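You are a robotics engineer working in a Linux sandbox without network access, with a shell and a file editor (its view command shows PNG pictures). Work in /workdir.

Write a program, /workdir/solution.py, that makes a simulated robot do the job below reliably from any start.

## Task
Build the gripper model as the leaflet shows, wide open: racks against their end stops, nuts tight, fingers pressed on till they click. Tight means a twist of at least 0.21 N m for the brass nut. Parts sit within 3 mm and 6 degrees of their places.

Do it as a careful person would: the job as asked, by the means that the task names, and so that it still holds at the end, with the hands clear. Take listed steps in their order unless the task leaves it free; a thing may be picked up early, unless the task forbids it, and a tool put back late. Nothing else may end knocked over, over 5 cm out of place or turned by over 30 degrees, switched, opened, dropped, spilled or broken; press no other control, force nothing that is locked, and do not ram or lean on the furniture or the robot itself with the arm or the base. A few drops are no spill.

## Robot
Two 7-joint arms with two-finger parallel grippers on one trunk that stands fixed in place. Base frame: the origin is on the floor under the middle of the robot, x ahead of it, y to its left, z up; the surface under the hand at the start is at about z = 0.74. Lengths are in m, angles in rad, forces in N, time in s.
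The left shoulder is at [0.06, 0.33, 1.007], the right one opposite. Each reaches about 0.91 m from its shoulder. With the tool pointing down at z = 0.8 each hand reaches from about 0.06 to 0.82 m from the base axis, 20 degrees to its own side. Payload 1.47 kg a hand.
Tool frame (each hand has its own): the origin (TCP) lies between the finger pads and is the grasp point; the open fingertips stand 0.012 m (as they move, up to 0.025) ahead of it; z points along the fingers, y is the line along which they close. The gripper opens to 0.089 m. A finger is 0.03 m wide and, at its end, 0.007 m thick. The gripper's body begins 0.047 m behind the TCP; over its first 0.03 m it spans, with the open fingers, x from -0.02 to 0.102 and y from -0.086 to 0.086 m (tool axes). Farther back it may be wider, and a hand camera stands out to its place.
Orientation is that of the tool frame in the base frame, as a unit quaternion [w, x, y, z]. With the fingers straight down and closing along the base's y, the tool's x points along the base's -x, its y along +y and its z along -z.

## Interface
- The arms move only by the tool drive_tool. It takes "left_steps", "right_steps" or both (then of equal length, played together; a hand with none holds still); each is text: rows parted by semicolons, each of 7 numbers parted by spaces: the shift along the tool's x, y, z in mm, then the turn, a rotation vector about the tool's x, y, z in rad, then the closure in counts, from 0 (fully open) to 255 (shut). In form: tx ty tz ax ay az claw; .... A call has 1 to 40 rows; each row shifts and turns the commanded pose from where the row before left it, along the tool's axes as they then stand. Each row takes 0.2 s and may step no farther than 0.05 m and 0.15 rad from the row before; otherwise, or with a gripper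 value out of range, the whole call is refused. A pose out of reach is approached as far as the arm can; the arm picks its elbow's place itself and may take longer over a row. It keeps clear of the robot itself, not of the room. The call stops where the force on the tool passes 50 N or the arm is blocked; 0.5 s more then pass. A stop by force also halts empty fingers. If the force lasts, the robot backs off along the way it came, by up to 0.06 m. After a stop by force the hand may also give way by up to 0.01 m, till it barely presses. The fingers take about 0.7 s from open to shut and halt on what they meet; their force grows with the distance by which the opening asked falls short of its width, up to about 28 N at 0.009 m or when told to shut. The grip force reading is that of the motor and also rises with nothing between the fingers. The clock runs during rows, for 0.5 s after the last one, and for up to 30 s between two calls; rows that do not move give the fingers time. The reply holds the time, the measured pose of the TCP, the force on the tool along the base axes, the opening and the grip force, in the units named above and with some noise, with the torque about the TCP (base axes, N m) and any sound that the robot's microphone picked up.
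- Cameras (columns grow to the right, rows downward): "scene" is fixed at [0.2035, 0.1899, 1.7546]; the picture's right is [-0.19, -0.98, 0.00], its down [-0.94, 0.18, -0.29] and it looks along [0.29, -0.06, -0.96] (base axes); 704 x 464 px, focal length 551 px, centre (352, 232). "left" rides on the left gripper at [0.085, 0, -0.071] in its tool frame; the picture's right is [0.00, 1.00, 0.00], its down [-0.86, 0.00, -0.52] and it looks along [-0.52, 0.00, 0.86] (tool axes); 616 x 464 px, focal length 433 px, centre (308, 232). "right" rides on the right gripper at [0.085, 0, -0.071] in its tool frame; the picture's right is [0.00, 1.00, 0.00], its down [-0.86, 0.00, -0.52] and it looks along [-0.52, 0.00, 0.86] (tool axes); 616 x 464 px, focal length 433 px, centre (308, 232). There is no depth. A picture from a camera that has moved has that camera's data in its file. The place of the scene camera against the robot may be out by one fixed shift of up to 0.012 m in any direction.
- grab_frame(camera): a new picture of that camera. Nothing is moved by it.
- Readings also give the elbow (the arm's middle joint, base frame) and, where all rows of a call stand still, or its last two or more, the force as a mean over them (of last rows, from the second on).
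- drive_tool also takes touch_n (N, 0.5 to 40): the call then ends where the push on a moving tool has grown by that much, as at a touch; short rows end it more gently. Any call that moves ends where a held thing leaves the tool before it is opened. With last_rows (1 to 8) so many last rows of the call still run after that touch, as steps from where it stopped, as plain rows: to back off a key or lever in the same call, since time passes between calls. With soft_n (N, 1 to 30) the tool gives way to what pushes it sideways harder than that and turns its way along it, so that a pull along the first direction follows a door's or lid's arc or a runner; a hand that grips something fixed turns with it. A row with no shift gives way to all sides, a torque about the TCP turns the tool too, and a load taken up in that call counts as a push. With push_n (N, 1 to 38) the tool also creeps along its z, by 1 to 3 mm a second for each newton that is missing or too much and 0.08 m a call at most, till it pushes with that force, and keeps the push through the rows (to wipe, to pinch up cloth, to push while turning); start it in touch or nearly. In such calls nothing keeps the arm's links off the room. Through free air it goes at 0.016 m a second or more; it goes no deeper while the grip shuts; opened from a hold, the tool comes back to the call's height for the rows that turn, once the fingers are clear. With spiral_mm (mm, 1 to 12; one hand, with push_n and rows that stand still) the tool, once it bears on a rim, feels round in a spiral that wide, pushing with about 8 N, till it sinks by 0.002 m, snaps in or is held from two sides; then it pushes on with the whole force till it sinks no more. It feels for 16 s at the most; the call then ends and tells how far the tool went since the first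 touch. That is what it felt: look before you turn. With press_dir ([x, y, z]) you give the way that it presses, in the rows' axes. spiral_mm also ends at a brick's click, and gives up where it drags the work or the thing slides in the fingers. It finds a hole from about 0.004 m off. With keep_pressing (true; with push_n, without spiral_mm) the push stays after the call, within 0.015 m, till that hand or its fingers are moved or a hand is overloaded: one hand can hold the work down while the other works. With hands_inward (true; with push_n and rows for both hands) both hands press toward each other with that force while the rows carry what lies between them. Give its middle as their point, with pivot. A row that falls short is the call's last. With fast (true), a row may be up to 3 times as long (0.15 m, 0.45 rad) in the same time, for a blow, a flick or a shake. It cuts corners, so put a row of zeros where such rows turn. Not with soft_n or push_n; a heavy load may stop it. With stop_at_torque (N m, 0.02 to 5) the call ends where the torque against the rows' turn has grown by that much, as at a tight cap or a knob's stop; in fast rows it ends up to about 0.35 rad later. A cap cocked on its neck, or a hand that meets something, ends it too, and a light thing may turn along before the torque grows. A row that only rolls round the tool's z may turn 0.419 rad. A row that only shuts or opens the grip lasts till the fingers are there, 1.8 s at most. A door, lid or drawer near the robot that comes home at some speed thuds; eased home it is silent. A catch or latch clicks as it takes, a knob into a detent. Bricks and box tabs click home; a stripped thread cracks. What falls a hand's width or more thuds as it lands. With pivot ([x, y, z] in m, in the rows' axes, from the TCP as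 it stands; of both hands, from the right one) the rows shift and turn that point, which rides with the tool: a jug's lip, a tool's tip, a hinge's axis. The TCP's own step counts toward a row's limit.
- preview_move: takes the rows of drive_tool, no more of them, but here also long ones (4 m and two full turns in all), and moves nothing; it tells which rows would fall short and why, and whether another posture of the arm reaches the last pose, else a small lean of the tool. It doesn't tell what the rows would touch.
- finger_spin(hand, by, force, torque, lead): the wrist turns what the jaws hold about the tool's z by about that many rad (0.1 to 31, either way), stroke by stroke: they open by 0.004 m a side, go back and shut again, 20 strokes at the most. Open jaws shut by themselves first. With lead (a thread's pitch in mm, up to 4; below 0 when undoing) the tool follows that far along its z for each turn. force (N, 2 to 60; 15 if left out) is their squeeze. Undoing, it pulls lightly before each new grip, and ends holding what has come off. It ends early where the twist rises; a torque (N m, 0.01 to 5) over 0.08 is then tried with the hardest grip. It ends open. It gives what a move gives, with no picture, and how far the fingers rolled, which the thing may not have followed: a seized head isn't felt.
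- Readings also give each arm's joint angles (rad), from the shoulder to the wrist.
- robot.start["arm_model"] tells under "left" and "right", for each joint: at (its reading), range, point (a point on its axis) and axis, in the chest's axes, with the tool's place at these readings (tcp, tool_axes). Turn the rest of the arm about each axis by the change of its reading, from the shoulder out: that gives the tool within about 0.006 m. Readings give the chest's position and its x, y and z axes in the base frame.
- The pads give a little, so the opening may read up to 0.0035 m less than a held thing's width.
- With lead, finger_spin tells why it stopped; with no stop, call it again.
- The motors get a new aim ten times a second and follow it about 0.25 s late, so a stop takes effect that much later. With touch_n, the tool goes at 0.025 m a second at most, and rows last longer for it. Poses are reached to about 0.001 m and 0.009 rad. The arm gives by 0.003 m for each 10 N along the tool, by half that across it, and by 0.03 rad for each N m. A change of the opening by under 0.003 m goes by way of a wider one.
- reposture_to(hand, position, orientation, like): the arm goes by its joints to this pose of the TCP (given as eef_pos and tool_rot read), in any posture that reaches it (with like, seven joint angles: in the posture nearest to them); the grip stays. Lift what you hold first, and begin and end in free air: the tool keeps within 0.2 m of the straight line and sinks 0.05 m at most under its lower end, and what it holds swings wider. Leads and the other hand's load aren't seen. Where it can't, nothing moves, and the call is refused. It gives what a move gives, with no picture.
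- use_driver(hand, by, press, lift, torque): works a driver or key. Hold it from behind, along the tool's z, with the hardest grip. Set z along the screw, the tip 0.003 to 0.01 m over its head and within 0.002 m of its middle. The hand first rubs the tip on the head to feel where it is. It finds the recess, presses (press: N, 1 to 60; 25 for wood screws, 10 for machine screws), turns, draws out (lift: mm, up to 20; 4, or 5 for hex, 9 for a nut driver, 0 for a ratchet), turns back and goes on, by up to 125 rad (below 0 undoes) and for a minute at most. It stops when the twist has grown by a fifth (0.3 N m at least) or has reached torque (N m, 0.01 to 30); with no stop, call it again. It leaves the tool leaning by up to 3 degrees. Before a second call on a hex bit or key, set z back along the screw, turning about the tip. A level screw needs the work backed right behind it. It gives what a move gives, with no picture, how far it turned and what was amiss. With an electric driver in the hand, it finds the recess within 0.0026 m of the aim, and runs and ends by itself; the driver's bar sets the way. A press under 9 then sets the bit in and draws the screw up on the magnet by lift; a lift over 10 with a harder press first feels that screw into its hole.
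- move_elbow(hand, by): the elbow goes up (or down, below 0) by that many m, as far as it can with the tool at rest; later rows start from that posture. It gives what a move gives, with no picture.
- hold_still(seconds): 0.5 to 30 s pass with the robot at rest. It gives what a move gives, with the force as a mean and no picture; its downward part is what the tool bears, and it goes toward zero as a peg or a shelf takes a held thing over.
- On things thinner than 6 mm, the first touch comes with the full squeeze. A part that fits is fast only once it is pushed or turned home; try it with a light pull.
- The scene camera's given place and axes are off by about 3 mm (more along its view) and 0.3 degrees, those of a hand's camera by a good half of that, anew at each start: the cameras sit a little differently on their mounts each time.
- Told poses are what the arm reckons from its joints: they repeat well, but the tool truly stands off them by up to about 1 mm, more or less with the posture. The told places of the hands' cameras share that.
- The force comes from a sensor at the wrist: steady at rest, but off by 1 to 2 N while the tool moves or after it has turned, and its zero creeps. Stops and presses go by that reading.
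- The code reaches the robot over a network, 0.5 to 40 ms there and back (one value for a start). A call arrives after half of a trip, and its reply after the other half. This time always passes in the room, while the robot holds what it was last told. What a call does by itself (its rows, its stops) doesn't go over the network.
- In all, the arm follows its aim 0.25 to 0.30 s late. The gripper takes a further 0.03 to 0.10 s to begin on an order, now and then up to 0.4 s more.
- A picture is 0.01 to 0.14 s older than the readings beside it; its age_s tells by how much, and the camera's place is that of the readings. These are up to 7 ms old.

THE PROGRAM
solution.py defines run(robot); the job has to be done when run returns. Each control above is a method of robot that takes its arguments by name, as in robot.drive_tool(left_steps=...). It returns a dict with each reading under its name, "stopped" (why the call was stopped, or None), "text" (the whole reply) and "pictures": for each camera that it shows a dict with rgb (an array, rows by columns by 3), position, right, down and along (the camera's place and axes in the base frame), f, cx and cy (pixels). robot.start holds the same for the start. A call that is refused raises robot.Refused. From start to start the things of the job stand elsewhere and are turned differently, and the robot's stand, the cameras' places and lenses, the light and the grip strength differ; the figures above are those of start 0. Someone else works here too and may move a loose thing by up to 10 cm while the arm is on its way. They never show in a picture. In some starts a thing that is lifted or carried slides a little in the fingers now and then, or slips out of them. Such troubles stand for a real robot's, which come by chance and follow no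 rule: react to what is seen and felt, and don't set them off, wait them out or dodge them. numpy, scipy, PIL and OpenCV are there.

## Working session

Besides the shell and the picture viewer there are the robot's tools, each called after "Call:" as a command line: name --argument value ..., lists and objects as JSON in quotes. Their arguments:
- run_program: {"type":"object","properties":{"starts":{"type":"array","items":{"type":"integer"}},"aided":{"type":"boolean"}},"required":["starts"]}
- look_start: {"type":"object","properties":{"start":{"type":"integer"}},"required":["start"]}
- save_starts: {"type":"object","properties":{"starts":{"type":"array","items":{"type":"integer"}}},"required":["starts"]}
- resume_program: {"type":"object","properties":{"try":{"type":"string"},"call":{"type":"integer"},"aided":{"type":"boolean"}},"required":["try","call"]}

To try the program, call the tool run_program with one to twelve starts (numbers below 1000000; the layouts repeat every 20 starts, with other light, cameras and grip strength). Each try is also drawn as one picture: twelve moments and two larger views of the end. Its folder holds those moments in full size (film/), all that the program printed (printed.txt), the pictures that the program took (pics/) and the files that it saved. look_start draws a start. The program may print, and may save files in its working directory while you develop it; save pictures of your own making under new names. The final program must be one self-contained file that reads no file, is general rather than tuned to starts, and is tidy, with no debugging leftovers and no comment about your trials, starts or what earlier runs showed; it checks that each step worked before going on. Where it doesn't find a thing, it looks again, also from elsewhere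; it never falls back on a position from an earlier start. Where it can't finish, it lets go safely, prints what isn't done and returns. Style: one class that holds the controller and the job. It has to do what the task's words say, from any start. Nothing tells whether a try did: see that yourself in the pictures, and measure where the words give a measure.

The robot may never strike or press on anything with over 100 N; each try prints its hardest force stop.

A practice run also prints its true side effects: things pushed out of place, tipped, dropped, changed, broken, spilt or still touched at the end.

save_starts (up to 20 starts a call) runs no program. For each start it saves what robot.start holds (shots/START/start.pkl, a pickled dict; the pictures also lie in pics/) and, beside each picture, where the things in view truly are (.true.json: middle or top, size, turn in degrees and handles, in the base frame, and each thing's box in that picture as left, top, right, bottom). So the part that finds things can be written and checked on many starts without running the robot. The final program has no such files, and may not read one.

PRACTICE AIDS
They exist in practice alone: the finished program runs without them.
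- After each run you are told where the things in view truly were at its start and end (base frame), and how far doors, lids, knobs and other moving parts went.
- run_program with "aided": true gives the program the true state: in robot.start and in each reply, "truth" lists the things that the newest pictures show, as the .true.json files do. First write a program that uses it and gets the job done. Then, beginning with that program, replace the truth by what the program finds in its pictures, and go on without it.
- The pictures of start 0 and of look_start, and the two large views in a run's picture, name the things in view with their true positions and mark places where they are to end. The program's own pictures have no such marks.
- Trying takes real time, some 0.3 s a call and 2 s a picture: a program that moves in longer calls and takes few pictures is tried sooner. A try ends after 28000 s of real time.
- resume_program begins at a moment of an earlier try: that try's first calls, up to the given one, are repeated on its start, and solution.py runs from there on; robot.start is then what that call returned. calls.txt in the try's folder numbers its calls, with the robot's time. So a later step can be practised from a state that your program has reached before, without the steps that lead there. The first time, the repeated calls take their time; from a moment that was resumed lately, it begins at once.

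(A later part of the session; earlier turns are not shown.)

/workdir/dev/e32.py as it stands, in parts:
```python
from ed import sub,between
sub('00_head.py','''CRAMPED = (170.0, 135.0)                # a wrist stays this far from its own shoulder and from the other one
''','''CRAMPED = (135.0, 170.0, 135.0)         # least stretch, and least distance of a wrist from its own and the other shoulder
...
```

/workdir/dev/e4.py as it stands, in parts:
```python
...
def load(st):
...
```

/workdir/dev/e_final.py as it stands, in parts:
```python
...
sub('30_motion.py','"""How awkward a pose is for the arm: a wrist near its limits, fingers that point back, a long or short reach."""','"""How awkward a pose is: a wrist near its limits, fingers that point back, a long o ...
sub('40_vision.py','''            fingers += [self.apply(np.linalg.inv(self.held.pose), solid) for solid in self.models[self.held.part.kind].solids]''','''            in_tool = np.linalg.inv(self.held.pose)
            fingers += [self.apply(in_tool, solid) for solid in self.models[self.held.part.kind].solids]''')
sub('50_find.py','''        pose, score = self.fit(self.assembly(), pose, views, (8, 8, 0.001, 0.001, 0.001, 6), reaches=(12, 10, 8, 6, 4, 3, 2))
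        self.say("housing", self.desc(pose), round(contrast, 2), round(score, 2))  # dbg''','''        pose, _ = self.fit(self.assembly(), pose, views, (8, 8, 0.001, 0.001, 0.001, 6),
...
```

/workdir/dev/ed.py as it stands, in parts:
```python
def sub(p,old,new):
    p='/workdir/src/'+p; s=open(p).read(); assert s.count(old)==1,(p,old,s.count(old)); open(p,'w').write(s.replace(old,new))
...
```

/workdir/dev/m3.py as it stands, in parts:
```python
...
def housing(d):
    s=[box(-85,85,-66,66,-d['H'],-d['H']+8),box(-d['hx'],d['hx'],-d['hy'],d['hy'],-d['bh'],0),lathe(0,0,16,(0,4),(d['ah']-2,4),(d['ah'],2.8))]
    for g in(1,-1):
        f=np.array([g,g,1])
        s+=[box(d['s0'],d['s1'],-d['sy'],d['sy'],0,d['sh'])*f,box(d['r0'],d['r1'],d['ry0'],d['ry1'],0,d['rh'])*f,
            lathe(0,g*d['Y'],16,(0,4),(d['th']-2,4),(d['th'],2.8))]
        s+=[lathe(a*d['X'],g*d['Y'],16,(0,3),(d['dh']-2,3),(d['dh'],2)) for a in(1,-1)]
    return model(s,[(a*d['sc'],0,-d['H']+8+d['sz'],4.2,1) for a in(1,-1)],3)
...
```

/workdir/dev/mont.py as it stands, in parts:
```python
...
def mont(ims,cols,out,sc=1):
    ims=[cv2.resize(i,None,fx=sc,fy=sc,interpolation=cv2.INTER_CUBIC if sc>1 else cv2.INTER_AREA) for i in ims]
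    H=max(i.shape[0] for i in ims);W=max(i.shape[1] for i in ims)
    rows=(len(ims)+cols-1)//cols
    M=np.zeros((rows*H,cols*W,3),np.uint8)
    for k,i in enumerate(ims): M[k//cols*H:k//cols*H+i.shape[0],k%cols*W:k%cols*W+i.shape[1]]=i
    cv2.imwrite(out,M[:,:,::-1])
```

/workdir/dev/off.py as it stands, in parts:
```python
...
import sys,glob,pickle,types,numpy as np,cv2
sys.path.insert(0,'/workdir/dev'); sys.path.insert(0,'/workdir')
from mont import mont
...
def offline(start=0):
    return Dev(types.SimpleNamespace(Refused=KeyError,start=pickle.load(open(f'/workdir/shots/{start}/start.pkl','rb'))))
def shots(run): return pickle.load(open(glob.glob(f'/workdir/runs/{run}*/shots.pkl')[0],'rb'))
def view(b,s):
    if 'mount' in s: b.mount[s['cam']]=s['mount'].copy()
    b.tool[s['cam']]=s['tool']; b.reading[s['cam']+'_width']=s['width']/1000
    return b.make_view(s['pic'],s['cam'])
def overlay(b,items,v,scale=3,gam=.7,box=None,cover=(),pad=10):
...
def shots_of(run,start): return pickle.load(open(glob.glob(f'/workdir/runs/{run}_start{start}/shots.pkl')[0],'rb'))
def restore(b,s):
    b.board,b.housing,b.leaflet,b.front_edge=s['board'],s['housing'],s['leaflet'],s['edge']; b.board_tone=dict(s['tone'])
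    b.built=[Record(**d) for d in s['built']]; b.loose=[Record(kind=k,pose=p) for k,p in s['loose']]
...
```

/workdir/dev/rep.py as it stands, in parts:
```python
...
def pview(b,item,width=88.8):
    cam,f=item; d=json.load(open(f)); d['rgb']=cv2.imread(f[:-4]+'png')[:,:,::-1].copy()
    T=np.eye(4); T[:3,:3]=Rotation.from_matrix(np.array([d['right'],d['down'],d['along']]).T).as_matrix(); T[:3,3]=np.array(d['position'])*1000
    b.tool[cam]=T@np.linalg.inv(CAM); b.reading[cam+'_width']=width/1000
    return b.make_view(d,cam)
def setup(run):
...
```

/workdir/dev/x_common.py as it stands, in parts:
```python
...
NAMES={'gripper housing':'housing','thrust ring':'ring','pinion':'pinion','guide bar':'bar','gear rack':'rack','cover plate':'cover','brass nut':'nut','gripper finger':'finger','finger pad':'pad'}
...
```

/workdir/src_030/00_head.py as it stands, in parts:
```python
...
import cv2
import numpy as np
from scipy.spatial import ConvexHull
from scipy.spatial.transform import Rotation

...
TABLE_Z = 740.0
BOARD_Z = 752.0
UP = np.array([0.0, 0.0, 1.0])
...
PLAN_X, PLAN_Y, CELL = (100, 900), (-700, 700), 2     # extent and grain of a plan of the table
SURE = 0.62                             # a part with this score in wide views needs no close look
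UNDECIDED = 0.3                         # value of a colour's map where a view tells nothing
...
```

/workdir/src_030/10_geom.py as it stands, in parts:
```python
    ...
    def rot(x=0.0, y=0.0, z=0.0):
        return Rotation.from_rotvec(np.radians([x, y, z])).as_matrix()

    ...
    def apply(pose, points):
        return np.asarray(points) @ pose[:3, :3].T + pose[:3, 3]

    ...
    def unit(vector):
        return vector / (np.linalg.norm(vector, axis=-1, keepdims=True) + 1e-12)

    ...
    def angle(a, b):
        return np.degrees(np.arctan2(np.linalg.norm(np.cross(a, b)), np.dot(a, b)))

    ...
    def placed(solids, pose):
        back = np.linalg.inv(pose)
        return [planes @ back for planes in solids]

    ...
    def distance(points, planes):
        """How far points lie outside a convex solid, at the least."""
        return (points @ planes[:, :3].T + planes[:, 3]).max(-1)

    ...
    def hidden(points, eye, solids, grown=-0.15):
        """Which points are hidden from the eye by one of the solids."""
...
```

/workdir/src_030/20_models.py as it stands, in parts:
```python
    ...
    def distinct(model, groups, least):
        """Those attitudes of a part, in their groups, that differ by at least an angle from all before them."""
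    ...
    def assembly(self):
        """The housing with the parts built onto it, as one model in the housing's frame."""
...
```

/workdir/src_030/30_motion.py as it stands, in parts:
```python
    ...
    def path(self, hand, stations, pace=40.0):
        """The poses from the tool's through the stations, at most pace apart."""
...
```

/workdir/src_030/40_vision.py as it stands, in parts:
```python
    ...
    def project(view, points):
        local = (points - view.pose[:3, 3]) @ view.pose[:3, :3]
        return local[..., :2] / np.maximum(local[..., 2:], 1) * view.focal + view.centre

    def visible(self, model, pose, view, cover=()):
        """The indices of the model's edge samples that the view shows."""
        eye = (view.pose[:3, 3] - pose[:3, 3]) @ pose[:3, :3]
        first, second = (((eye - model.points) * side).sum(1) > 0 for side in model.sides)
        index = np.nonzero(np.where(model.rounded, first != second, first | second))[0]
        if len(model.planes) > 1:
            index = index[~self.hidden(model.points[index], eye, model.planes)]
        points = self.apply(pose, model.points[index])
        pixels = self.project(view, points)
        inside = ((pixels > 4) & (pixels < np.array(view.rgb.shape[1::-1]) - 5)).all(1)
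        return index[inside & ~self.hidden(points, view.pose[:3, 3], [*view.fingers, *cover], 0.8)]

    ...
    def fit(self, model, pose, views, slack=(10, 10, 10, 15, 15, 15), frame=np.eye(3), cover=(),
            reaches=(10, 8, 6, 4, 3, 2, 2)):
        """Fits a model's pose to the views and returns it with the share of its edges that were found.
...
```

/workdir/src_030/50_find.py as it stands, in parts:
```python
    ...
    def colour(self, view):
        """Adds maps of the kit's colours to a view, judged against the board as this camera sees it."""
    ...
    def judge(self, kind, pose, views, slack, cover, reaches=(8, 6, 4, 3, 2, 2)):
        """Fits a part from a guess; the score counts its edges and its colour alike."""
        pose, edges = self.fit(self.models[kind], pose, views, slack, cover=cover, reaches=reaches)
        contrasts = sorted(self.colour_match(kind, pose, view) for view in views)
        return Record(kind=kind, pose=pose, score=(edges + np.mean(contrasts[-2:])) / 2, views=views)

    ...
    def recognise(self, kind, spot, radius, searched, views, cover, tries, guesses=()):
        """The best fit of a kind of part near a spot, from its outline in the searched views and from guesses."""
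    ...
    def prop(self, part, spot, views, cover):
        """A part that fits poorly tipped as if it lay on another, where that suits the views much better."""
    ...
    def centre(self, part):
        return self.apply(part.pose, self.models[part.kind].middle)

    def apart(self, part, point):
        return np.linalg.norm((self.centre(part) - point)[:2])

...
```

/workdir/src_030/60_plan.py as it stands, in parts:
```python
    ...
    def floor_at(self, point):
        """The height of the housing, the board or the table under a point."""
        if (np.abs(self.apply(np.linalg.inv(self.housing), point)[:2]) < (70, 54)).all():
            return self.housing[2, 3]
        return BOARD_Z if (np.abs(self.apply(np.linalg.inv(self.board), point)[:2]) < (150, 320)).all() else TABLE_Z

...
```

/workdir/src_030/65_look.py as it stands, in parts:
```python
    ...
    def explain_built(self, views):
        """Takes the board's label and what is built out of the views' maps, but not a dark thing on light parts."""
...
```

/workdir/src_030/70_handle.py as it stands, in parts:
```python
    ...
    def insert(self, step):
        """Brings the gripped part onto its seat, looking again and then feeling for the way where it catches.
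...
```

View /tmp/m.png

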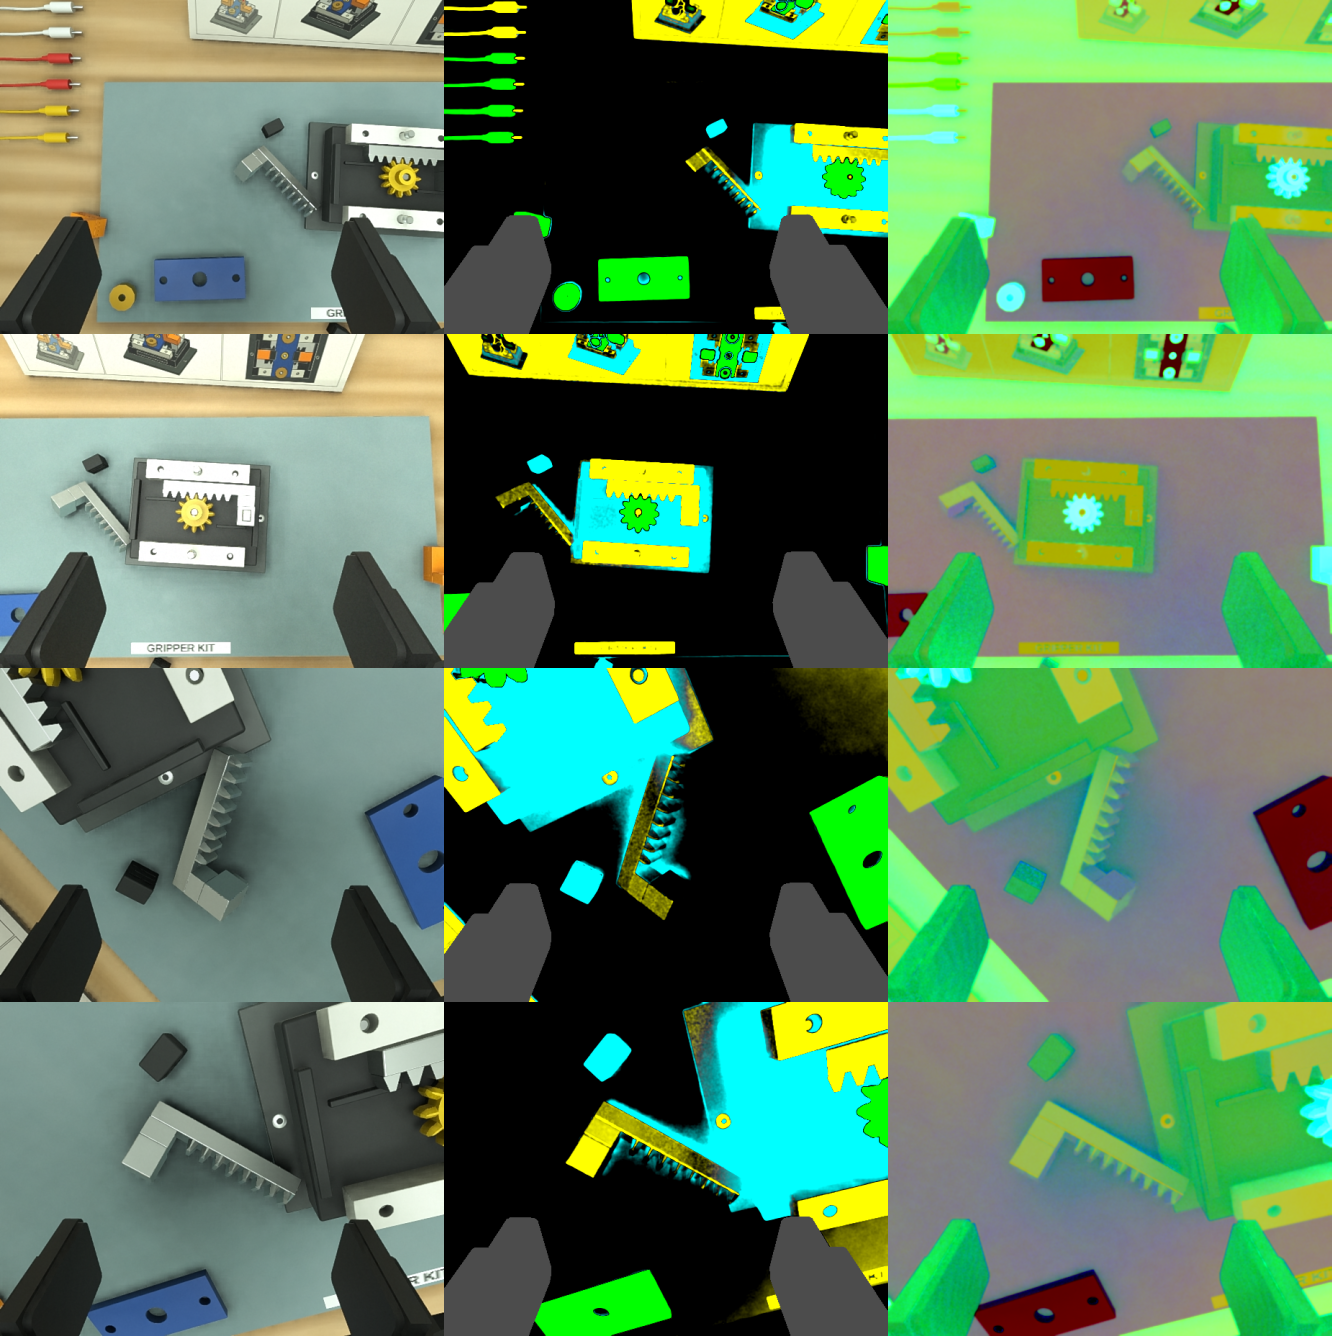

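```bash
cd /workdir && ls -d runs/*/shots.pkl | tr '\n' ' '; echo; grep -h "left the tool" runs/*/printed.txt | sed 's/.*row \([0-9]*\).*/\1/' | sort -n | tr '\n' ' '; echo; grep -n "inspect\|stock\|Trying\|Stopped\|drop" runs/029_start102/printed.txt | cut -c1-200 | tail -42; cat dev/x_drop.py
```

```text
runs/003_start7/shots.pkl runs/004_start14/shots.pkl runs/005_start14/shots.pkl runs/007_start21/shots.pkl runs/008_start20/shots.pkl runs/008_start22/shots.pkl runs/008_start23/shots.pkl runs/008_start24/shots.pkl runs/008_start25/shots.pkl runs/008_start26/shots.pkl runs/008_start27/shots.pkl runs/008_start28/shots.pkl runs/008_start29/shots.pkl runs/008_start30/shots.pkl runs/009_start31/shots.pkl runs/009_start32/shots.pkl runs/009_start33/shots.pkl runs/009_start34/shots.pkl runs/009_start35/shots.pkl runs/009_start36/shots.pkl runs/009_start37/shots.pkl runs/009_start38/shots.pkl runs/009_start39/shots.pkl runs/010_start11/shots.pkl runs/011_start11/shots.pkl runs/013_start11/shots.pkl runs/014_start11/shots.pkl runs/015_start40/shots.pkl runs/015_start41/shots.pkl runs/015_start44/shots.pkl runs/015_start58/shots.pkl runs/015_start59/shots.pkl runs/016_start43/shots.pkl runs/016_start45/shots.pkl runs/016_start48/shots.pkl runs/016_start50/shots.pkl runs/016_start53/shots.pkl runs/017_start60/shots.pkl runs/017_start61/shots.pkl runs/017_start67/shots.pkl runs/017_start68/shots.pkl runs/017_start78/shots.pkl runs/022_start62/shots.pkl runs/022_start64/shots.pkl runs/022_start72/shots.pkl runs/022_start81/shots.pkl runs/023_start66/shots.pkl runs/023_start69/shots.pkl runs/023_start75/shots.pkl runs/023_start76/shots.pkl runs/025_start71/shots.pkl runs/025_start74/shots.pkl runs/025_start77/shots.pkl runs/025_start79/shots.pkl runs/026_start77/shots.pkl runs/026_start79/shots.pkl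 runs/026_start83/shots.pkl runs/026_start85/shots.pkl runs/028_start43/shots.pkl runs/028_start45/shots.pkl runs/029_start101/shots.pkl runs/029_start102/shots.pkl runs/029_start103/shots.pkl runs/029_start45/shots.pkl 
1 1 2 2 3 3 6 6 7 7 7 7 8 9 9 10 11 13 13 15 16 16 
96:[798] inspect left rack 0.61 0.64 [536.88 280.42 752.65] yaw 7.6 tilt 0.1
97:[813] inspect right rack 0.55 0.49 [ 524.53 -199.77  751.77] yaw 86.6 tilt 0.1
98:[813] stock [('cover', 0.78), ('bar', 0.73), ('bar', 0.69), ('nut', 0.68), ('finger', 0.68), ('pad', 0.66), ('pad', 0.64), ('nut', 0.63), ('finger', 0.62), ('rack', 0.64), ('rack', 0.49)] missing [
99:[824] inspect right bar 0.73 0.76 [ 611.6  -222.5   751.96] yaw 115.4 tilt 0.1
113:[863] inspect left bar 0.69 0.81 [619.25 164.48 751.59] yaw 49.0 tilt 0.0
127:[894] inspect left rack 0.64 0.65 [536.62 280.57 752.32] yaw 7.6 tilt 0.0
142:[936] inspect right rack 0.49 0.49 [ 524.38 -200.07  751.71] yaw 86.7 tilt 0.1
146:Trying again: the right hand was stopped in row 9 (right hand): the held thing left the tool; the commanded pose is now the measured one.
148:[1012] inspect left nut 0.61 0.79 [341.96 299.96 743.25] yaw -6.1 tilt 22.0
149:[1023] inspect right rack 0.56 0.5 [ 518.98 -187.54  751.56] yaw 94.1 tilt 0.1
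150:[1023] stock [('cover', 0.75), ('finger', 0.68), ('nut', 0.66), ('pad', 0.65), ('finger', 0.64), ('pad', 0.62), ('nut', 0.79), ('rack', 0.5)] missing []
151:[1032] inspect right rack 0.5 0.57 [ 519.01 -187.56  751.91] yaw 94.2 tilt 0.0
155:[1052] INJECT drop rack 15 29 [-87. -21.  93.]
156:Trying again: injected drop.
158:[1108] inspect right rack 0.62 0.59 [ 463.58 -150.9   751.61] yaw 161.2 tilt 0.1
159:[1122] inspect left pad 0.59 0.63 [371.38 349.28 752.04] yaw 10.6 tilt 0.0
160:[1130] inspect left nut 0.49 0.38 [604.35 427.7  754.52] yaw 90.0 tilt 90.0
161:[1136] inspect left nut 0.47 0.33 [588.6  428.55 754.41] yaw -85.3 tilt 90.0
162:[1145] inspect left nut 0.46 0.78 [342.19 299.94 744.19] yaw 25.3 tilt 22.3
163:[1145] stock [('cover', 0.72), ('nut', 0.68), ('finger', 0.67), ('finger', 0.64), ('pad', 0.63), ('rack', 0.59), ('pad', 0.63), ('nut', 0.78)] missing []
164:[1157] inspect right rack 0.59 0.62 [ 463.61 -150.86  751.83] yaw 161.3 tilt 0.0
168:[1183] INJECT drop rack 15 20 [ 5.  3. 92.]
169:Trying again: injected drop.
171:[1227] inspect right pad 0.61 0.74 [580.54 -78.01 762.39] yaw -167.6 tilt 90.0
172:[1238] inspect left pad 0.6 0.64 [371.75 349.3  751.97] yaw 11.1 tilt 0.0
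173:[1248] inspect left nut 0.55 0.77 [342.31 300.   744.33] yaw -5.8 tilt 22.5
174:[1257] inspect left rack 0.18 0.15 [725.25 416.4  752.35] yaw 84.6 tilt 90.0
175:[1268] inspect left rack 0.16 0.11 [435.98  62.72 814.69] yaw -2.7 tilt 91.8
176:[1268] stock [('cover', 0.84), ('finger', 0.66), ('nut', 0.66), ('finger', 0.64), ('pad', 0.74), ('pad', 0.64), ('nut', 0.77)] missing ['rack']
178:[1292] stock [('cover', 0.75), ('finger', 0.69), ('nut', 0.68), ('pad', 0.68), ('finger', 0.66), ('pad', 0.65), ('nut', 0.65)] missing ['rack']
180:[1353] inspect right pad 0.61 0.75 [580.46 -78.23 762.03] yaw -167.7 tilt 90.0
181:[1364] inspect left nut 0.6 0.78 [342.17 300.   743.72] yaw -6.2 tilt 22.2
182:[1373] inspect left rack 0.25 0.16 [467.19  76.4  807.2 ] yaw 125.1 tilt 90.0
183:[1373] stock [('cover', 0.73), ('finger', 0.67), ('nut', 0.67), ('finger', 0.63), ('pad', 0.63), ('pad', 0.75), ('nut', 0.78)] missing ['rack']
185:[1423] inspect left nut 0.54 0.76 [342.03 299.96 743.97] yaw 24.6 tilt 22.2
186:[1423] stock [('cover', 0.71), ('nut', 0.67), ('finger', 0.66), ('pad', 0.65), ('finger', 0.63), ('pad', 0.62), ('nut', 0.76)] missing ['rack']
188:[1468] inspect left pad 0.61 0.63 [371.53 349.42 752.24] yaw 10.6 tilt 0.0
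189:[1481] inspect right pad 0.58 0.73 [580.73 -78.69 761.79] yaw -167.5 tilt 90.0
190:[1494] inspect left nut 0.56 0.76 [341.95 300.13 743.7 ] yaw 25.0 tilt 22.0
191:[1494] stock [('cover', 0.79), ('nut', 0.68), ('finger', 0.66), ('finger', 0.63), ('pad', 0.63), ('pad', 0.73), ('nut', 0.76)] missing ['rack']
193:[1517] stock [('cover', 0.73), ('nut', 0.67), ('finger', 0.67), ('pad', 0.67), ('finger', 0.66), ('nut', 0.64), ('pad', 0.62)] missing ['rack']
194:Stopped: no rack was found. Not done: rack, cover, nut, nut, finger, finger, pad, pad.
class Dropper(Dev):
    """dev only: lets parts go on purpose, to exercise the recovery"""
    def travel(s,hand,goal):
        if s.held and s.held.hand==hand and not getattr(s.held,'tested',0):
            s.held.tested=1
            if s.rng.random()<s.p:
                poses=s.path(hand,s.route(hand,goal)); k=s.rng.integers(2,len(poses))
                s.drive(hand,poses[:k+1]); s.set_opening(hand,s.held.width+10); s.stay(hand,3); s.set_opening(hand,0)
                s.say('INJECT drop',s.held.part.kind,k,len(poses),s.apply(np.linalg.inv(s.housing),s.tool[hand][:3,3]).round())
                raise RuntimeError('injected drop')
        super().travel(hand,goal)
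    def screw_on(s,hand,goal):
        if s.rng.random()<s.p:
            s.take(s.robot.finger_spin(hand=hand,by=float(s.rng.uniform(2,20)),lead=PITCH,torque=TIGHT)); s.say('INJECT nut lost')
            s.let_go(hand,s.held.width+RELEASE); raise RuntimeError('injected nut loss')
        super().screw_on(hand,goal)
def run(robot):
    b=Dropper(robot)
    h=[t for t in robot.start['truth'] if t['name']=='gripper housing'][0]['centre']
    b.rng=np.random.default_rng(int(h[0]*1000)+SEED); b.p=0 if any(abs(h[0]-x)<.002 and abs(h[1]-y)<.002 for x,y in PLAIN) else P
    print('injection',b.p)
    try: b.run()
    finally: b.save()
```

```bash
cd /workdir && cat > src/55_edges.py <<'E'

    # ------------------------------------------------------------ search by edges

    def new_edges(self, view, things):
        """Small maps, one for each direction, of how near lies an edge that none of the things explains."""
        xx, xy, yy = cv2.split(view.tensor)
        energy, double = cv2.cartToPolar(xx - yy, 2 * xy)
        pixels = np.dstack(np.meshgrid(*map(np.arange, energy.shape[::-1]))).astype(np.float32)
        strength = energy / (energy + view.faint ** 2) * (view.of_fingers == 0)
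        for side in (-1, 1):
            beside = pixels + side * np.dstack([np.cos(double / 2), np.sin(double / 2)])
            strength *= energy >= cv2.remap(energy, beside, None, cv2.INTER_LINEAR)
        known, cover = np.zeros(energy.shape, np.uint8), self.cover()
        for model, pose in things:
            index = self.visible(model, pose, view, cover)
            ends = model.tangents[index, None] * model.lengths[index, None, None] * [[-0.5], [0.5]]
            lines = self.project(view, self.apply(pose, model.points[index, None] + ends))
            cv2.polylines(known, list(np.int32(np.round(lines))), False, 1, 4)
        maps = [np.float32(strength * (known == 0) * (np.cos(double - k * np.pi / 4) > 0.75)) for k in range(8)]
        maps = [cv2.GaussianBlur(cv2.dilate(one, np.ones((7, 7), np.uint8)), (0, 0), 2.5) for one in maps]
        return np.array([255 * one[::GRAIN, ::GRAIN] for one in maps], np.uint8)

    def all_attitudes(self, model):
        """Attitudes of a part all round, about evenly spread."""
        step = 12 if model.size > 60 else 20
        groups = [[self.rot(z=yaw) @ self.rot(y=tilt) @ self.rot(z=roll) for yaw in range(0, 360, step)]
                  for tilt in np.linspace(0, 180, 180 // step + 1)
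                  for roll in np.linspace(0, 360, int(360 / step * np.sin(np.radians(tilt))) + 1, endpoint=False)]
        return np.vstack(self.distinct(model, groups, 0.6 * step))

    def edge_votes(self, model, attitudes, view, maps, grid):
        """Yields for each attitude how well the maps bear a part out with its middle at each point of a grid."""
        middle = grid.mean(0)
        cells = np.int32(np.round(self.project(view, grid) / GRAIN))
        corner = cells.min(0)
        columns, rows = (cells - corner).T
        margin = max(maps.shape)
        padded = np.pad(maps, ((0, 0), (margin, margin), (margin, margin)))
        windows = np.lib.stride_tricks.sliding_window_view(padded, (rows.max() + 1, columns.max() + 1), (1, 2))
        shown = {}
        for axes in attitudes:
            eye = (view.pose[:3, 3] - middle) @ axes
            side = tuple(np.round(5 * self.unit(eye)))
            if side not in shown:
                index = self.facing(model, eye + model.middle)
                stride = len(index) // 90 + 1
                shown[side] = index[::stride], stride
            index, stride = shown[side]
            points = (model.points[index] - model.middle) @ axes.T + middle
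            pixels = self.project(view, points)
            dx, dy = (self.project(view, points + model.tangents[index] @ axes.T) - pixels).T
            way = np.int32(np.round(np.arctan2(dx, -dy) * 8 / np.pi)) % 8
            x, y = np.int32(np.round((pixels - self.project(view, middle)) / GRAIN) + corner + margin).T
            votes = windows[way, y, x].sum(0, dtype=np.uint16)[rows, columns]
            yield (votes - 80.0 * len(index)) * stride

    def by_edges(self, kind, spot, views, cover):
        """The best fit of a part near a spot in any attitude, whatever its colour and whatever it leans on."""
        model, things = self.models[kind], self.things()
        attitudes, maps = self.all_attitudes(model), [self.new_edges(view, things) for view in views]
        near = np.linalg.norm(spot[:2] - self.housing[:2, 3]) < 140
        top = self.housing[2, 3] + self.assembly().high[2] if near else BOARD_Z
        found = []
        for level in np.arange(BOARD_Z + 10, top + 30, 30):
            grid = np.mgrid[-60:61:2, -60:61:2, -15:16:5].reshape(3, -1).T + (*spot[:2], level)
            votes = zip(*(self.edge_votes(model, attitudes, *pair, grid) for pair in zip(views, maps)))
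            for axes, total in zip(attitudes, map(sum, votes)):
                found.append((total.max(), self.pose(grid[total.argmax()] - axes @ model.middle, axes)))
        found.sort(key=lambda one: -one[0])
        fits = [self.judge(kind, pose, views, (8, 8, 8, 12, 12, 12), cover, (10, 8, 6, 4, 3, 2, 2)) for _, pose in found[:60]]
        return fits, found
E
grep -n "def visible" -A14 src/40_vision.py; cat dev/ed.py
python3 - <<'E'
import sys; sys.path.insert(0,'/workdir/dev'); import os; os.chdir('/workdir/dev')
from ed import *
sub('40_vision','''    def visible(self, model, pose, view, cover=()):
        """The indices of the model's edge samples that the view shows."""
        eye = (view.pose[:3, 3] - pose[:3, 3]) @ pose[:3, :3]
        first, second = (((eye - model.points) * side).sum(1) > 0 for side in model.sides)
        index = np.nonzero(np.where(model.rounded, first != second, first | second))[0]
        if len(model.planes) > 1:
            index = index[~self.hidden(model.points[index], eye, model.planes)]
''','''    def facing(self, model, eye):
        """The indices of a model's edge samples that show to an eye in its frame."""
        first, second = (((eye - model.points) * side).sum(1) > 0 for side in model.sides)
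        index = np.nonzero(np.where(model.rounded, first != second, first | second))[0]
        return index[~self.hidden(model.points[index], eye, model.planes)] if len(model.planes) > 1 else index

    def visible(self, model, pose, view, cover=()):
        """The indices of the model's edge samples that the view shows."""
        index = self.facing(model, (view.pose[:3, 3] - pose[:3, 3]) @ pose[:3, :3])
''')
sub('00_head','''SURE = 0.62 ''','''GRAIN = 4                               # pixels to a cell of an edge map
SURE = 0.62 ''')
sub('50_find','''score=(edges + np.mean(contrasts[-2:])) / 2, views=views)''','''score=(edges + np.mean(contrasts[-2:])) / 2, edges=edges, views=views)''')
E
```

```text
37:    def visible(self, model, pose, view, cover=()):
38-        """The indices of the model's edge samples that the view shows."""
39-        eye = (view.pose[:3, 3] - pose[:3, 3]) @ pose[:3, :3]
40-        first, second = (((eye - model.points) * side).sum(1) > 0 for side in model.sides)
41-        index = np.nonzero(np.where(model.rounded, first != second, first | second))[0]
42-        if len(model.planes) > 1:
43-            index = index[~self.hidden(model.points[index], eye, model.planes)]
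44-        points = self.apply(pose, model.points[index])
45-        pixels = self.project(view, points)
46-        inside = ((pixels > 4) & (pixels < np.array(view.rgb.shape[1::-1]) - 5)).all(1)
47-        return index[inside & ~self.hidden(points, view.pose[:3, 3], [*view.fingers, *cover], 0.8)]
48-
49-    def match_edges(self, model, pose, view, index, reach):
50-        """Looks across each edge sample, up to reach pixels away, for the picture's edge."""
51-        points = self.apply(pose, model.points[index])
def sub(p,old,new):
    p='/workdir/src/'+p; s=open(p).read(); assert s.count(old)==1,(p,old,s.count(old)); open(p,'w').write(s.replace(old,new))
def between(p,a,b,new):
    p='/workdir/src/'+p; s=open(p).read(); i=s.index(a); j=s.index(b,i) if b else len(s); open(p,'w').write(s[:i]+new+s[j:])Traceback (most recent call last):
  File "<stdin>", line 3, in <module>
  File "/workdir/dev/ed.py", line 2, in sub
    p='/workdir/src/'+p; s=open(p).read(); assert s.count(old)==1,(p,old,s.count(old)); open(p,'w').write(s.replace(old,new))
                           ~~~~^^^
FileNotFoundError: [Errno 2] No such file or directory: '/workdir/src/40_vision'
```

```bash
cd /workdir/dev && python3 - <<'E'
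from ed import *
sub('40_vision.py','''    def visible(self, model, pose, view, cover=()):
        """The indices of the model's edge samples that the view shows."""
        eye = (view.pose[:3, 3] - pose[:3, 3]) @ pose[:3, :3]
        first, second = (((eye - model.points) * side).sum(1) > 0 for side in model.sides)
        index = np.nonzero(np.where(model.rounded, first != second, first | second))[0]
        if len(model.planes) > 1:
            index = index[~self.hidden(model.points[index], eye, model.planes)]
''','''    def facing(self, model, eye):
        """The indices of a model's edge samples that show to an eye in its frame."""
        first, second = (((eye - model.points) * side).sum(1) > 0 for side in model.sides)
        index = np.nonzero(np.where(model.rounded, first != second, first | second))[0]
        return index[~self.hidden(model.points[index], eye, model.planes)] if len(model.planes) > 1 else index

    def visible(self, model, pose, view, cover=()):
        """The indices of the model's edge samples that the view shows."""
        index = self.facing(model, (view.pose[:3, 3] - pose[:3, 3]) @ pose[:3, :3])
''')
sub('00_head.py','''SURE = 0.62 ''','''GRAIN = 4                               # pixels to a cell of an edge map
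SURE = 0.62 ''')
sub('50_find.py','''score=(edges + np.mean(contrasts[-2:])) / 2, views=views)''','''score=(edges + np.mean(contrasts[-2:])) / 2, edges=edges, views=views)''')
E
cat > r2.py <<'E'
from rep import *
import time
def test(b,kind,spot,views,name):
    t=time.time(); cover=b.cover()
    fits,found=b.by_edges(kind,np.array(spot,float),views,cover)
    print(name,'time',round(time.time()-t,1),len(found))
    order=np.argsort([-f.edges for f in fits])
    for k in order[:6]: print('  ',k,int(found[k][0]),round(fits[k].edges,2),round(fits[k].score,2),b.centre(fits[k]),round(b.angle(fits[k].pose[:3,2],UP)))
    f=fits[order[0]]; m=b.models[kind]
    return [overlay(b,[(m,f.pose)],v,scale=1.5,cover=cover,pad=25) for v in views]
ims=[]
b,P,vs=setup('030_start106')
b.built=b.to_do[:5]; b.to_do=b.to_do[5:]
cl=[b.colour(pview(b,P[n])) for n in (335,338)]
M=b.new_edges(cl[1],b.things()); ims.append(cv2.resize(np.dstack([M[0:3].max(0),M[3:6].max(0),M[6:].max(0)]),None,fx=3,fy=3))
ims+=test(b,'rack',(420,170,752),cl,'106')
S=shots_of('029',102); I=[s for s in S if s['tag']=='inspect rack']
for pair in (I[-4:-2],I[-2:]):
    b=offline(); restore(b,pair[0]); b.loose=[p for p in b.loose if p.kind!='rack']
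    cl=[b.colour(view(b,s)) for s in pair]
    print([t for t in pair[0]['truth'] if 'rack' in t['name']][0]['centre'],[t for t in pair[0]['truth'] if 'rack' in t['name']][-1]['centre'])
    ims+=test(b,'rack',(450,70,798),cl,'102')
mont(ims,4,'/tmp/m.png',0.9)
E
python3 r2.py
```

```text
[0] board [398.55  51.78 752.  ] yaw -0.1 tilt 0.0 0.94 0.44
[0] edge -196 leaflet [598.  54. 740.] yaw -4.0 tilt 0.0 0.89
[0] housing [423.15  29.72 798.  ] yaw 86.2 tilt 0.0 0.8 0.44
[0] calibrated right [423.02  28.39 797.82] yaw 86.1 tilt 0.1 [ 0.81  0.19 -2.61  0.01  0.04  0.17] [0.74, 0.66, 0.69, 0.58, 0.58]
[0] calibrated left [422.82  28.54 797.7 ] yaw 85.9 tilt 0.2 [ 2.44  1.08 -2.36 -0.04 -0.11  0.16] [0.69, 0.64, 0.63, 0.57, 0.52]
106 time 10.3 8820
   2 92470 0.51 0.42 [409.24 155.21 766.3 ] 146
   1 92971 0.5 0.41 [409.39 155.05 767.07] 146
   5 80233 0.48 0.41 [409.27 155.24 766.31] 145
   20 70140 0.48 0.41 [409.4  154.98 766.16] 148
   24 68484 0.46 0.39 [409.21 155.25 767.26] 142
   3 84427 0.45 0.39 [409.69 154.62 765.72] 150
[0.487, 0.038, 0.816] [0.452, 0.027, 0.837]
102 time 30.4 35280
   4 78813 0.57 0.43 [451.41  26.03 837.76] 15
   41 68734 0.36 0.15 [423.01  19.67 776.19] 37
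   15 75215 0.28 0.13 [412.37  39.34 772.01] 74
   44 68628 0.27 0.09 [429.77  43.53 807.56] 63
   39 68950 0.26 0.22 [434.91  18.44 808.52] 14
   47 68343 0.25 0.22 [437.2   24.04 801.69] 3
[0.487, 0.038, 0.816] [0.452, 0.027, 0.837]
102 time 29.3 35280
   5 74419 0.66 0.57 [451.71  25.75 838.05] 15
   16 69300 0.66 0.57 [451.72  25.75 838.06] 15
   0 89761 0.66 0.57 [451.72  25.75 838.06] 15
   6 72377 0.66 0.57 [451.71  25.75 838.04] 15
   28 66990 0.64 0.43 [445.76  84.01 750.59] 100
   1 81935 0.44 0.46 [451.73  25.95 837.53] 15
```

View /tmp/m.png

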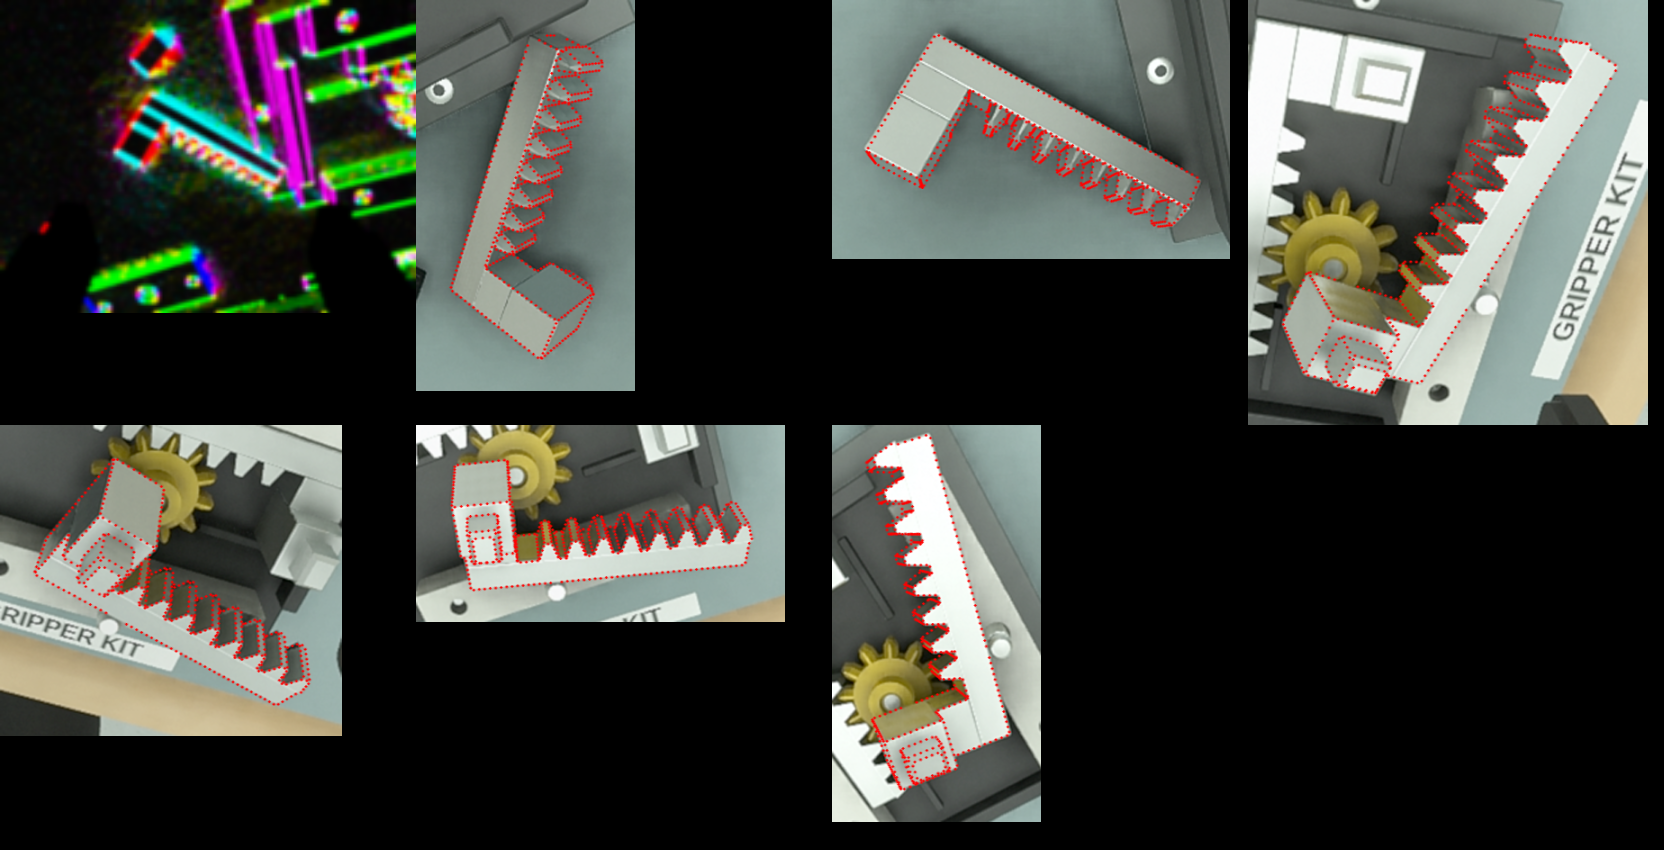

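```bash
cd /workdir && cat > src/55_edges.py <<'E'

    # ----------------------------------------------------------- search by edges

    def new_edges(self, view, known):
        """Small maps, one for each direction, of how near an edge lies that no known thing explains."""
        xx, xy, yy = cv2.split(view.tensor)
        energy, double = cv2.cartToPolar(xx - yy, 2 * xy)
        pixels = np.dstack(np.meshgrid(*map(np.arange, energy.shape[::-1]))).astype(np.float32)
        strength = energy / (energy + view.faint ** 2)
        for side in (-1, 1):
            beside = pixels + side * np.dstack([np.cos(double / 2), np.sin(double / 2)])
            strength *= energy >= cv2.remap(energy, beside, None, cv2.INTER_LINEAR)
        explained = view.of_fingers.copy()
        for model, pose in known:
            index = self.visible(model, pose, view)
            ends = model.tangents[index, None] * model.lengths[index, None, None] * [[-0.5], [0.5]]
            lines = self.project(view, self.apply(pose, model.points[index, None] + ends))
            cv2.polylines(explained, list(np.int32(np.round(lines))), False, 1, 4)
        maps = [np.float32(strength * (explained == 0) * (np.cos(double - k * np.pi / 4) > 0.75)) for k in range(8)]
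        maps = [cv2.GaussianBlur(cv2.dilate(one, np.ones((7, 7), np.uint8)), (0, 0), 2.5) for one in maps]
        return np.array([255 * one[::GRAIN, ::GRAIN] for one in maps], np.uint8)

    def all_attitudes(self, model):
        """The attitudes of a part, about evenly spread."""
        step = 12 if model.size > 60 else 20
        groups = [[self.rot(z=yaw) @ self.rot(y=tilt) @ self.rot(z=roll) for yaw in range(0, 360, step)]
                  for tilt in np.linspace(0, 180, 180 // step + 1)
                  for roll in np.linspace(0, 360, int(360 / step * np.sin(np.radians(tilt))) + 1, endpoint=False)]
        return np.vstack(self.distinct(model, groups, 0.6 * step))

    def edge_votes(self, model, attitudes, view, maps, grid):
        """Yields for each attitude how well a view's maps bear a part out with its middle at each point of a grid."""
        middle, margin = grid.mean(0), 100
        cells = np.int32(np.clip(np.round(self.project(view, grid) / GRAIN), 0, maps.shape[:0:-1]))
        columns, rows = (cells - cells.min(0)).T
        corner = cells.min(0) + margin
        windows = sliding_window_view(np.pad(maps, ((0, 0), (margin, margin + 1), (margin, margin + 1))),
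                                      (rows.max() + 1, columns.max() + 1), (1, 2))
        shown = {}
        for axes in attitudes:
            eye = (view.pose[:3, 3] - middle) @ axes
            side = tuple(np.round(5 * self.unit(eye)))
            if side not in shown:
                shown[side] = self.facing(model, eye + model.middle)
            stride = len(shown[side]) // 90 + 1
            index = shown[side][::stride]
            points = (model.points[index] - model.middle) @ axes.T + middle
            pixels = self.project(view, points)
            dx, dy = (self.project(view, points + model.tangents[index] @ axes.T) - pixels).T
            ways = np.int32(np.round(np.arctan2(dx, -dy) * 8 / np.pi)) % 8
            x, y = (np.int32(np.round((pixels - self.project(view, middle)) / GRAIN).clip(-margin, margin)) + corner).T
            yield (windows[ways, y, x].sum(0, dtype=np.uint16)[rows, columns] - np.float32(80 * len(index))) * stride

    def by_edges(self, part, spot, reach, views):
        """The best fit of a part near a spot in any attitude, whatever colour it shows and whatever it leans on."""
        model, assembly, cover = self.models[part.kind], self.assembly(), self.cover(but=part)
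        known = [(assembly, self.housing), (self.models["board"], self.board)]
        known += [(self.models[other.kind], other.pose) for other in self.loose if other is not part]
        attitudes, maps = self.all_attitudes(model), [self.new_edges(view, known) for view in views]
        near_housing = np.linalg.norm(spot[:2] - self.housing[:2, 3]) < 80 + reach
        found = []
        for level in np.arange(BOARD_Z + 10, 30 + (self.housing[2, 3] + assembly.high[2] if near_housing else BOARD_Z), 30):
            grid = np.mgrid[-reach:reach + 1:2, -reach:reach + 1:2, -15:16:5].reshape(3, -1).T + (*spot[:2], level)
            grid = grid[np.min([self.distance(grid, planes) for planes in cover], axis=0) > 1]
            votes = zip(*(self.edge_votes(model, attitudes, *pair, grid) for pair in zip(views, maps)))
            found += [(total.max(), self.pose(grid[total.argmax()] - axes @ model.middle, axes))
                      for axes, total in zip(attitudes if len(grid) else [], map(sum, votes))]
        found.sort(key=lambda one: -one[0])
        guesses = islice((pose for _, pose in found if self.has_room(model, pose, cover, 7)), 40)
        fits = [self.judge(part.kind, pose, views, (8, 8, 8, 12, 12, 12), cover, (10, 8, 6, 4, 3, 2, 2))
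                for pose in guesses]
        fits = [fit for fit in fits if self.has_room(model, fit.pose, cover, 3)]
        return max(fits, key=lambda fit: fit.score + fit.edges, default=Record(score=0, edges=0))

    def has_room(self, model, pose, cover, play):
        """Whether a part at a pose reaches no deeper than the play into the table, the board and the kit."""
        points = self.apply(pose, model.points)
        solids = cover + self.placed(self.models["board"].planes, self.board)
        return points[:, 2].min() > TABLE_Z - play and all(self.distance(points, one).min() > -play for one in solids)
E
cd dev && python3 - <<'E'
from ed import *
sub('00_head.py','''import numpy as np
''','''import numpy as np
from numpy.lib.stride_tricks import sliding_window_view
''')
E
cat > r3.py <<'E'
from off import *
import time,multiprocessing as mp
RUNS=sys.argv[1:]
def truth_d(b,S,s,kind,f):
    if not f.score: return 99
    T=[t for x in S for t in (x['truth'] or []) if NAMES.get(t['name'])==kind]
    return min([np.linalg.norm(np.array(t['centre'])*1000-b.centre(f)) for t in T]+[99])
def job(run):
    S=pickle.load(open(f'/workdir/runs/{run}/shots.pkl','rb')); b=offline(); out=[]; seen=[]
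    k=0
    while k<len(S)-1:
        s=S[k]
        if not(s['tag'].startswith('inspect') and S[k+1]['tag']==s['tag']): k+=1; continue
        pair=S[k:k+2]; k+=2; kind=s['tag'].split()[1]
        restore(b,s); b.board_tone=dict(pair[1]['tone']); cl=[b.colour(view(b,x)) for x in pair]
        A=sum(np.eye(3)-np.outer(v.told[:3,2],v.told[:3,2]) for v in cl); r=sum((np.eye(3)-np.outer(v.told[:3,2],v.told[:3,2]))@v.told[:3,3] for v in cl)
        mid=np.linalg.solve(A,r)
        if any(kk==kind and np.linalg.norm(m-mid)<6 for kk,m in seen): continue
        seen.append((kind,mid))
        own=[p for p in b.loose if p.kind==kind and b.apart(p,mid)<12]
        part=own[0] if own else Record(kind=kind)
        cover=b.cover(but=part); b.explain_built(cl); spot=np.r_[mid[:2],b.floor_at(mid)]
        f=b.recognise(kind,spot,20,cl,cl,cover,8,[p.pose for p in own])
        if f.score>=0.66: continue
        p=b.prop(f,spot,cl,cover); t=time.time(); e=b.by_edges(part,spot,24,cl); t=time.time()-t
        d=[truth_d(b,pair,s,kind,x) for x in (f,p,e)]
        print(f"{run} {k-2:3d} {kind:6s} rest {f.score:.2f} e{getattr(f,'edges',0):.2f} d{d[0]:4.1f} | prop {p.score:.2f} d{d[1]:4.1f} | edges {e.score:.2f} e{e.edges:.2f} d{d[2]:4.1f} | {t:.0f}s",'PROP' if p is not f else '',flush=True)
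if __name__=='__main__':
    with mp.Pool(2) as P: P.map(job,RUNS,1)
E
timeout 560 python3 r3.py 029_start101 029_start102 029_start103 029_start45 028_start43 028_start45 026_start77 026_start79 026_start83 026_start85 > /tmp/r3.txt 2>&1; wc -l /tmp/r3.txt; sort -k3,3 -s /tmp/r3.txt | cut -c5- | sed 's/start//' | awk '{ if ($0 ~ /PROP/ || $0 ~ /d *([3-9]|[1-9][0-9])\.[0-9]/ || $0 !~ /rest/) print }'
```

```text
32 /tmp/r3.txt
101  81 nut    rest 0.32 e0.09 d99.0 | prop 0.32 d99.0 | edges 0.36 e0.19 d99.0 | 1s 
101  83 nut    rest 0.34 e0.17 d99.0 | prop 0.34 d99.0 | edges 0.38 e0.24 d99.0 | 1s 
102 166 nut    rest 0.38 e0.18 d99.0 | prop 0.38 d99.0 | edges 0.38 e0.23 d99.0 | 1s 
102 168 nut    rest 0.35 e0.16 d99.0 | prop 0.35 d99.0 | edges 0.41 e0.27 d99.0 | 1s 
101 246 pad    rest 0.47 e0.31 d 5.7 | prop 0.47 d 5.7 | edges 0.59 e0.42 d 1.2 | 3s 
101 248 pad    rest 0.10 e0.14 d68.4 | prop 0.10 d68.4 | edges 0.22 e0.31 d37.6 | 3s 
101 250 pad    rest 0.10 e0.11 d52.0 | prop 0.10 d52.0 | edges 0.18 e0.22 d37.7 | 3s 
43  90 pinion rest 0.39 e0.15 d 4.1 | prop 0.79 d 0.8 | edges 0.79 e0.67 d 0.8 | 2s PROP
102 189 rack   rest 0.15 e0.10 d99.0 | prop 0.15 d99.0 | edges 0.08 e0.22 d99.0 | 6s 
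102 191 rack   rest 0.11 e0.15 d42.3 | prop 0.11 d42.3 | edges 0.12 e0.19 d17.4 | 15s 
102 213 rack   rest 0.16 e0.18 d41.2 | prop 0.16 d41.2 | edges 0.30 e0.41 d 8.2 | 15s 
```

```bash
cd /workdir/dev && sort -k3,3 -s /tmp/r3.txt | cut -c5- | sed 's/start//' | awk '{ if (!($0 ~ /PROP/ || $0 ~ /d *([3-9]|[1-9][0-9])\.[0-9]/ || $0 !~ /rest/)) print }'
```

```text
101  22 nut    rest 0.57 e0.50 d 0.7 | prop 0.57 d 0.7 | edges 0.58 e0.51 d 0.7 | 1s 
83 182 nut    rest 0.56 e0.49 d 1.4 | prop 0.56 d 1.4 | edges 0.58 e0.53 d 1.4 | 2s 
102  41 pad    rest 0.65 e0.52 d 0.5 | prop 0.65 d 0.5 | edges 0.66 e0.52 d 0.4 | 1s 
101 222 pad    rest 0.65 e0.56 d 0.3 | prop 0.65 d 0.3 | edges 0.66 e0.56 d 0.4 | 3s 
45  22 pad    rest 0.61 e0.39 d 0.4 | prop 0.61 d 0.4 | edges 0.65 e0.47 d 0.3 | 2s 
45  22 pad    rest 0.64 e0.45 d 0.2 | prop 0.64 d 0.2 | edges 0.61 e0.39 d 0.2 | 2s 
83  22 pad    rest 0.66 e0.49 d 0.5 | prop 0.66 d 0.5 | edges 0.67 e0.52 d 1.6 | 2s 
83 276 pad    rest 0.65 e0.58 d 0.7 | prop 0.65 d 0.7 | edges 0.65 e0.58 d 0.7 | 2s 
85 180 pad    rest 0.46 e0.53 d 0.8 | prop 0.46 d 0.8 | edges 0.51 e0.61 d 1.0 | 3s 
102  22 rack   rest 0.51 e0.59 d 0.6 | prop 0.51 d 0.6 | edges 0.52 e0.61 d 0.8 | 6s 
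102  45 rack   rest 0.65 e0.69 d 1.8 | prop 0.65 d 1.8 | edges 0.65 e0.69 d 1.9 | 6s 
102 149 rack   rest 0.50 e0.56 d 0.9 | prop 0.50 d 0.9 | edges 0.52 e0.59 d 1.2 | 6s 
102 162 rack   rest 0.59 e0.54 d 0.6 | prop 0.59 d 0.6 | edges 0.58 e0.52 d 0.9 | 6s 
77  48 rack   rest 0.58 e0.68 d 0.3 | prop 0.58 d 0.3 | edges 0.58 e0.69 d 0.4 | 6s 
79  50 rack   rest 0.61 e0.69 d 1.5 | prop 0.61 d 1.5 | edges 0.61 e0.70 d 1.5 | 6s 
77  54 rack   rest 0.61 e0.58 d 1.0 | prop 0.61 d 1.0 | edges 0.62 e0.58 d 1.0 | 6s 
79  65 rack   rest 0.57 e0.69 d 0.7 | prop 0.57 d 0.7 | edges 0.57 e0.70 d 0.7 | 6s 
83  69 rack   rest 0.59 e0.67 d 0.3 | prop 0.59 d 0.3 | edges 0.58 e0.67 d 0.4 | 15s 
85  58 rack   rest 0.59 e0.74 d 1.1 | prop 0.59 d 1.1 | edges 0.59 e0.74 d 1.1 | 16s 
83  90 rack   rest 0.64 e0.66 d 0.8 | prop 0.64 d 0.8 | edges 0.64 e0.66 d 0.8 | 6s 
85  60 rack   rest 0.63 e0.75 d 1.0 | prop 0.63 d 1.0 | edges 0.63 e0.75 d 1.0 | 16s 
```

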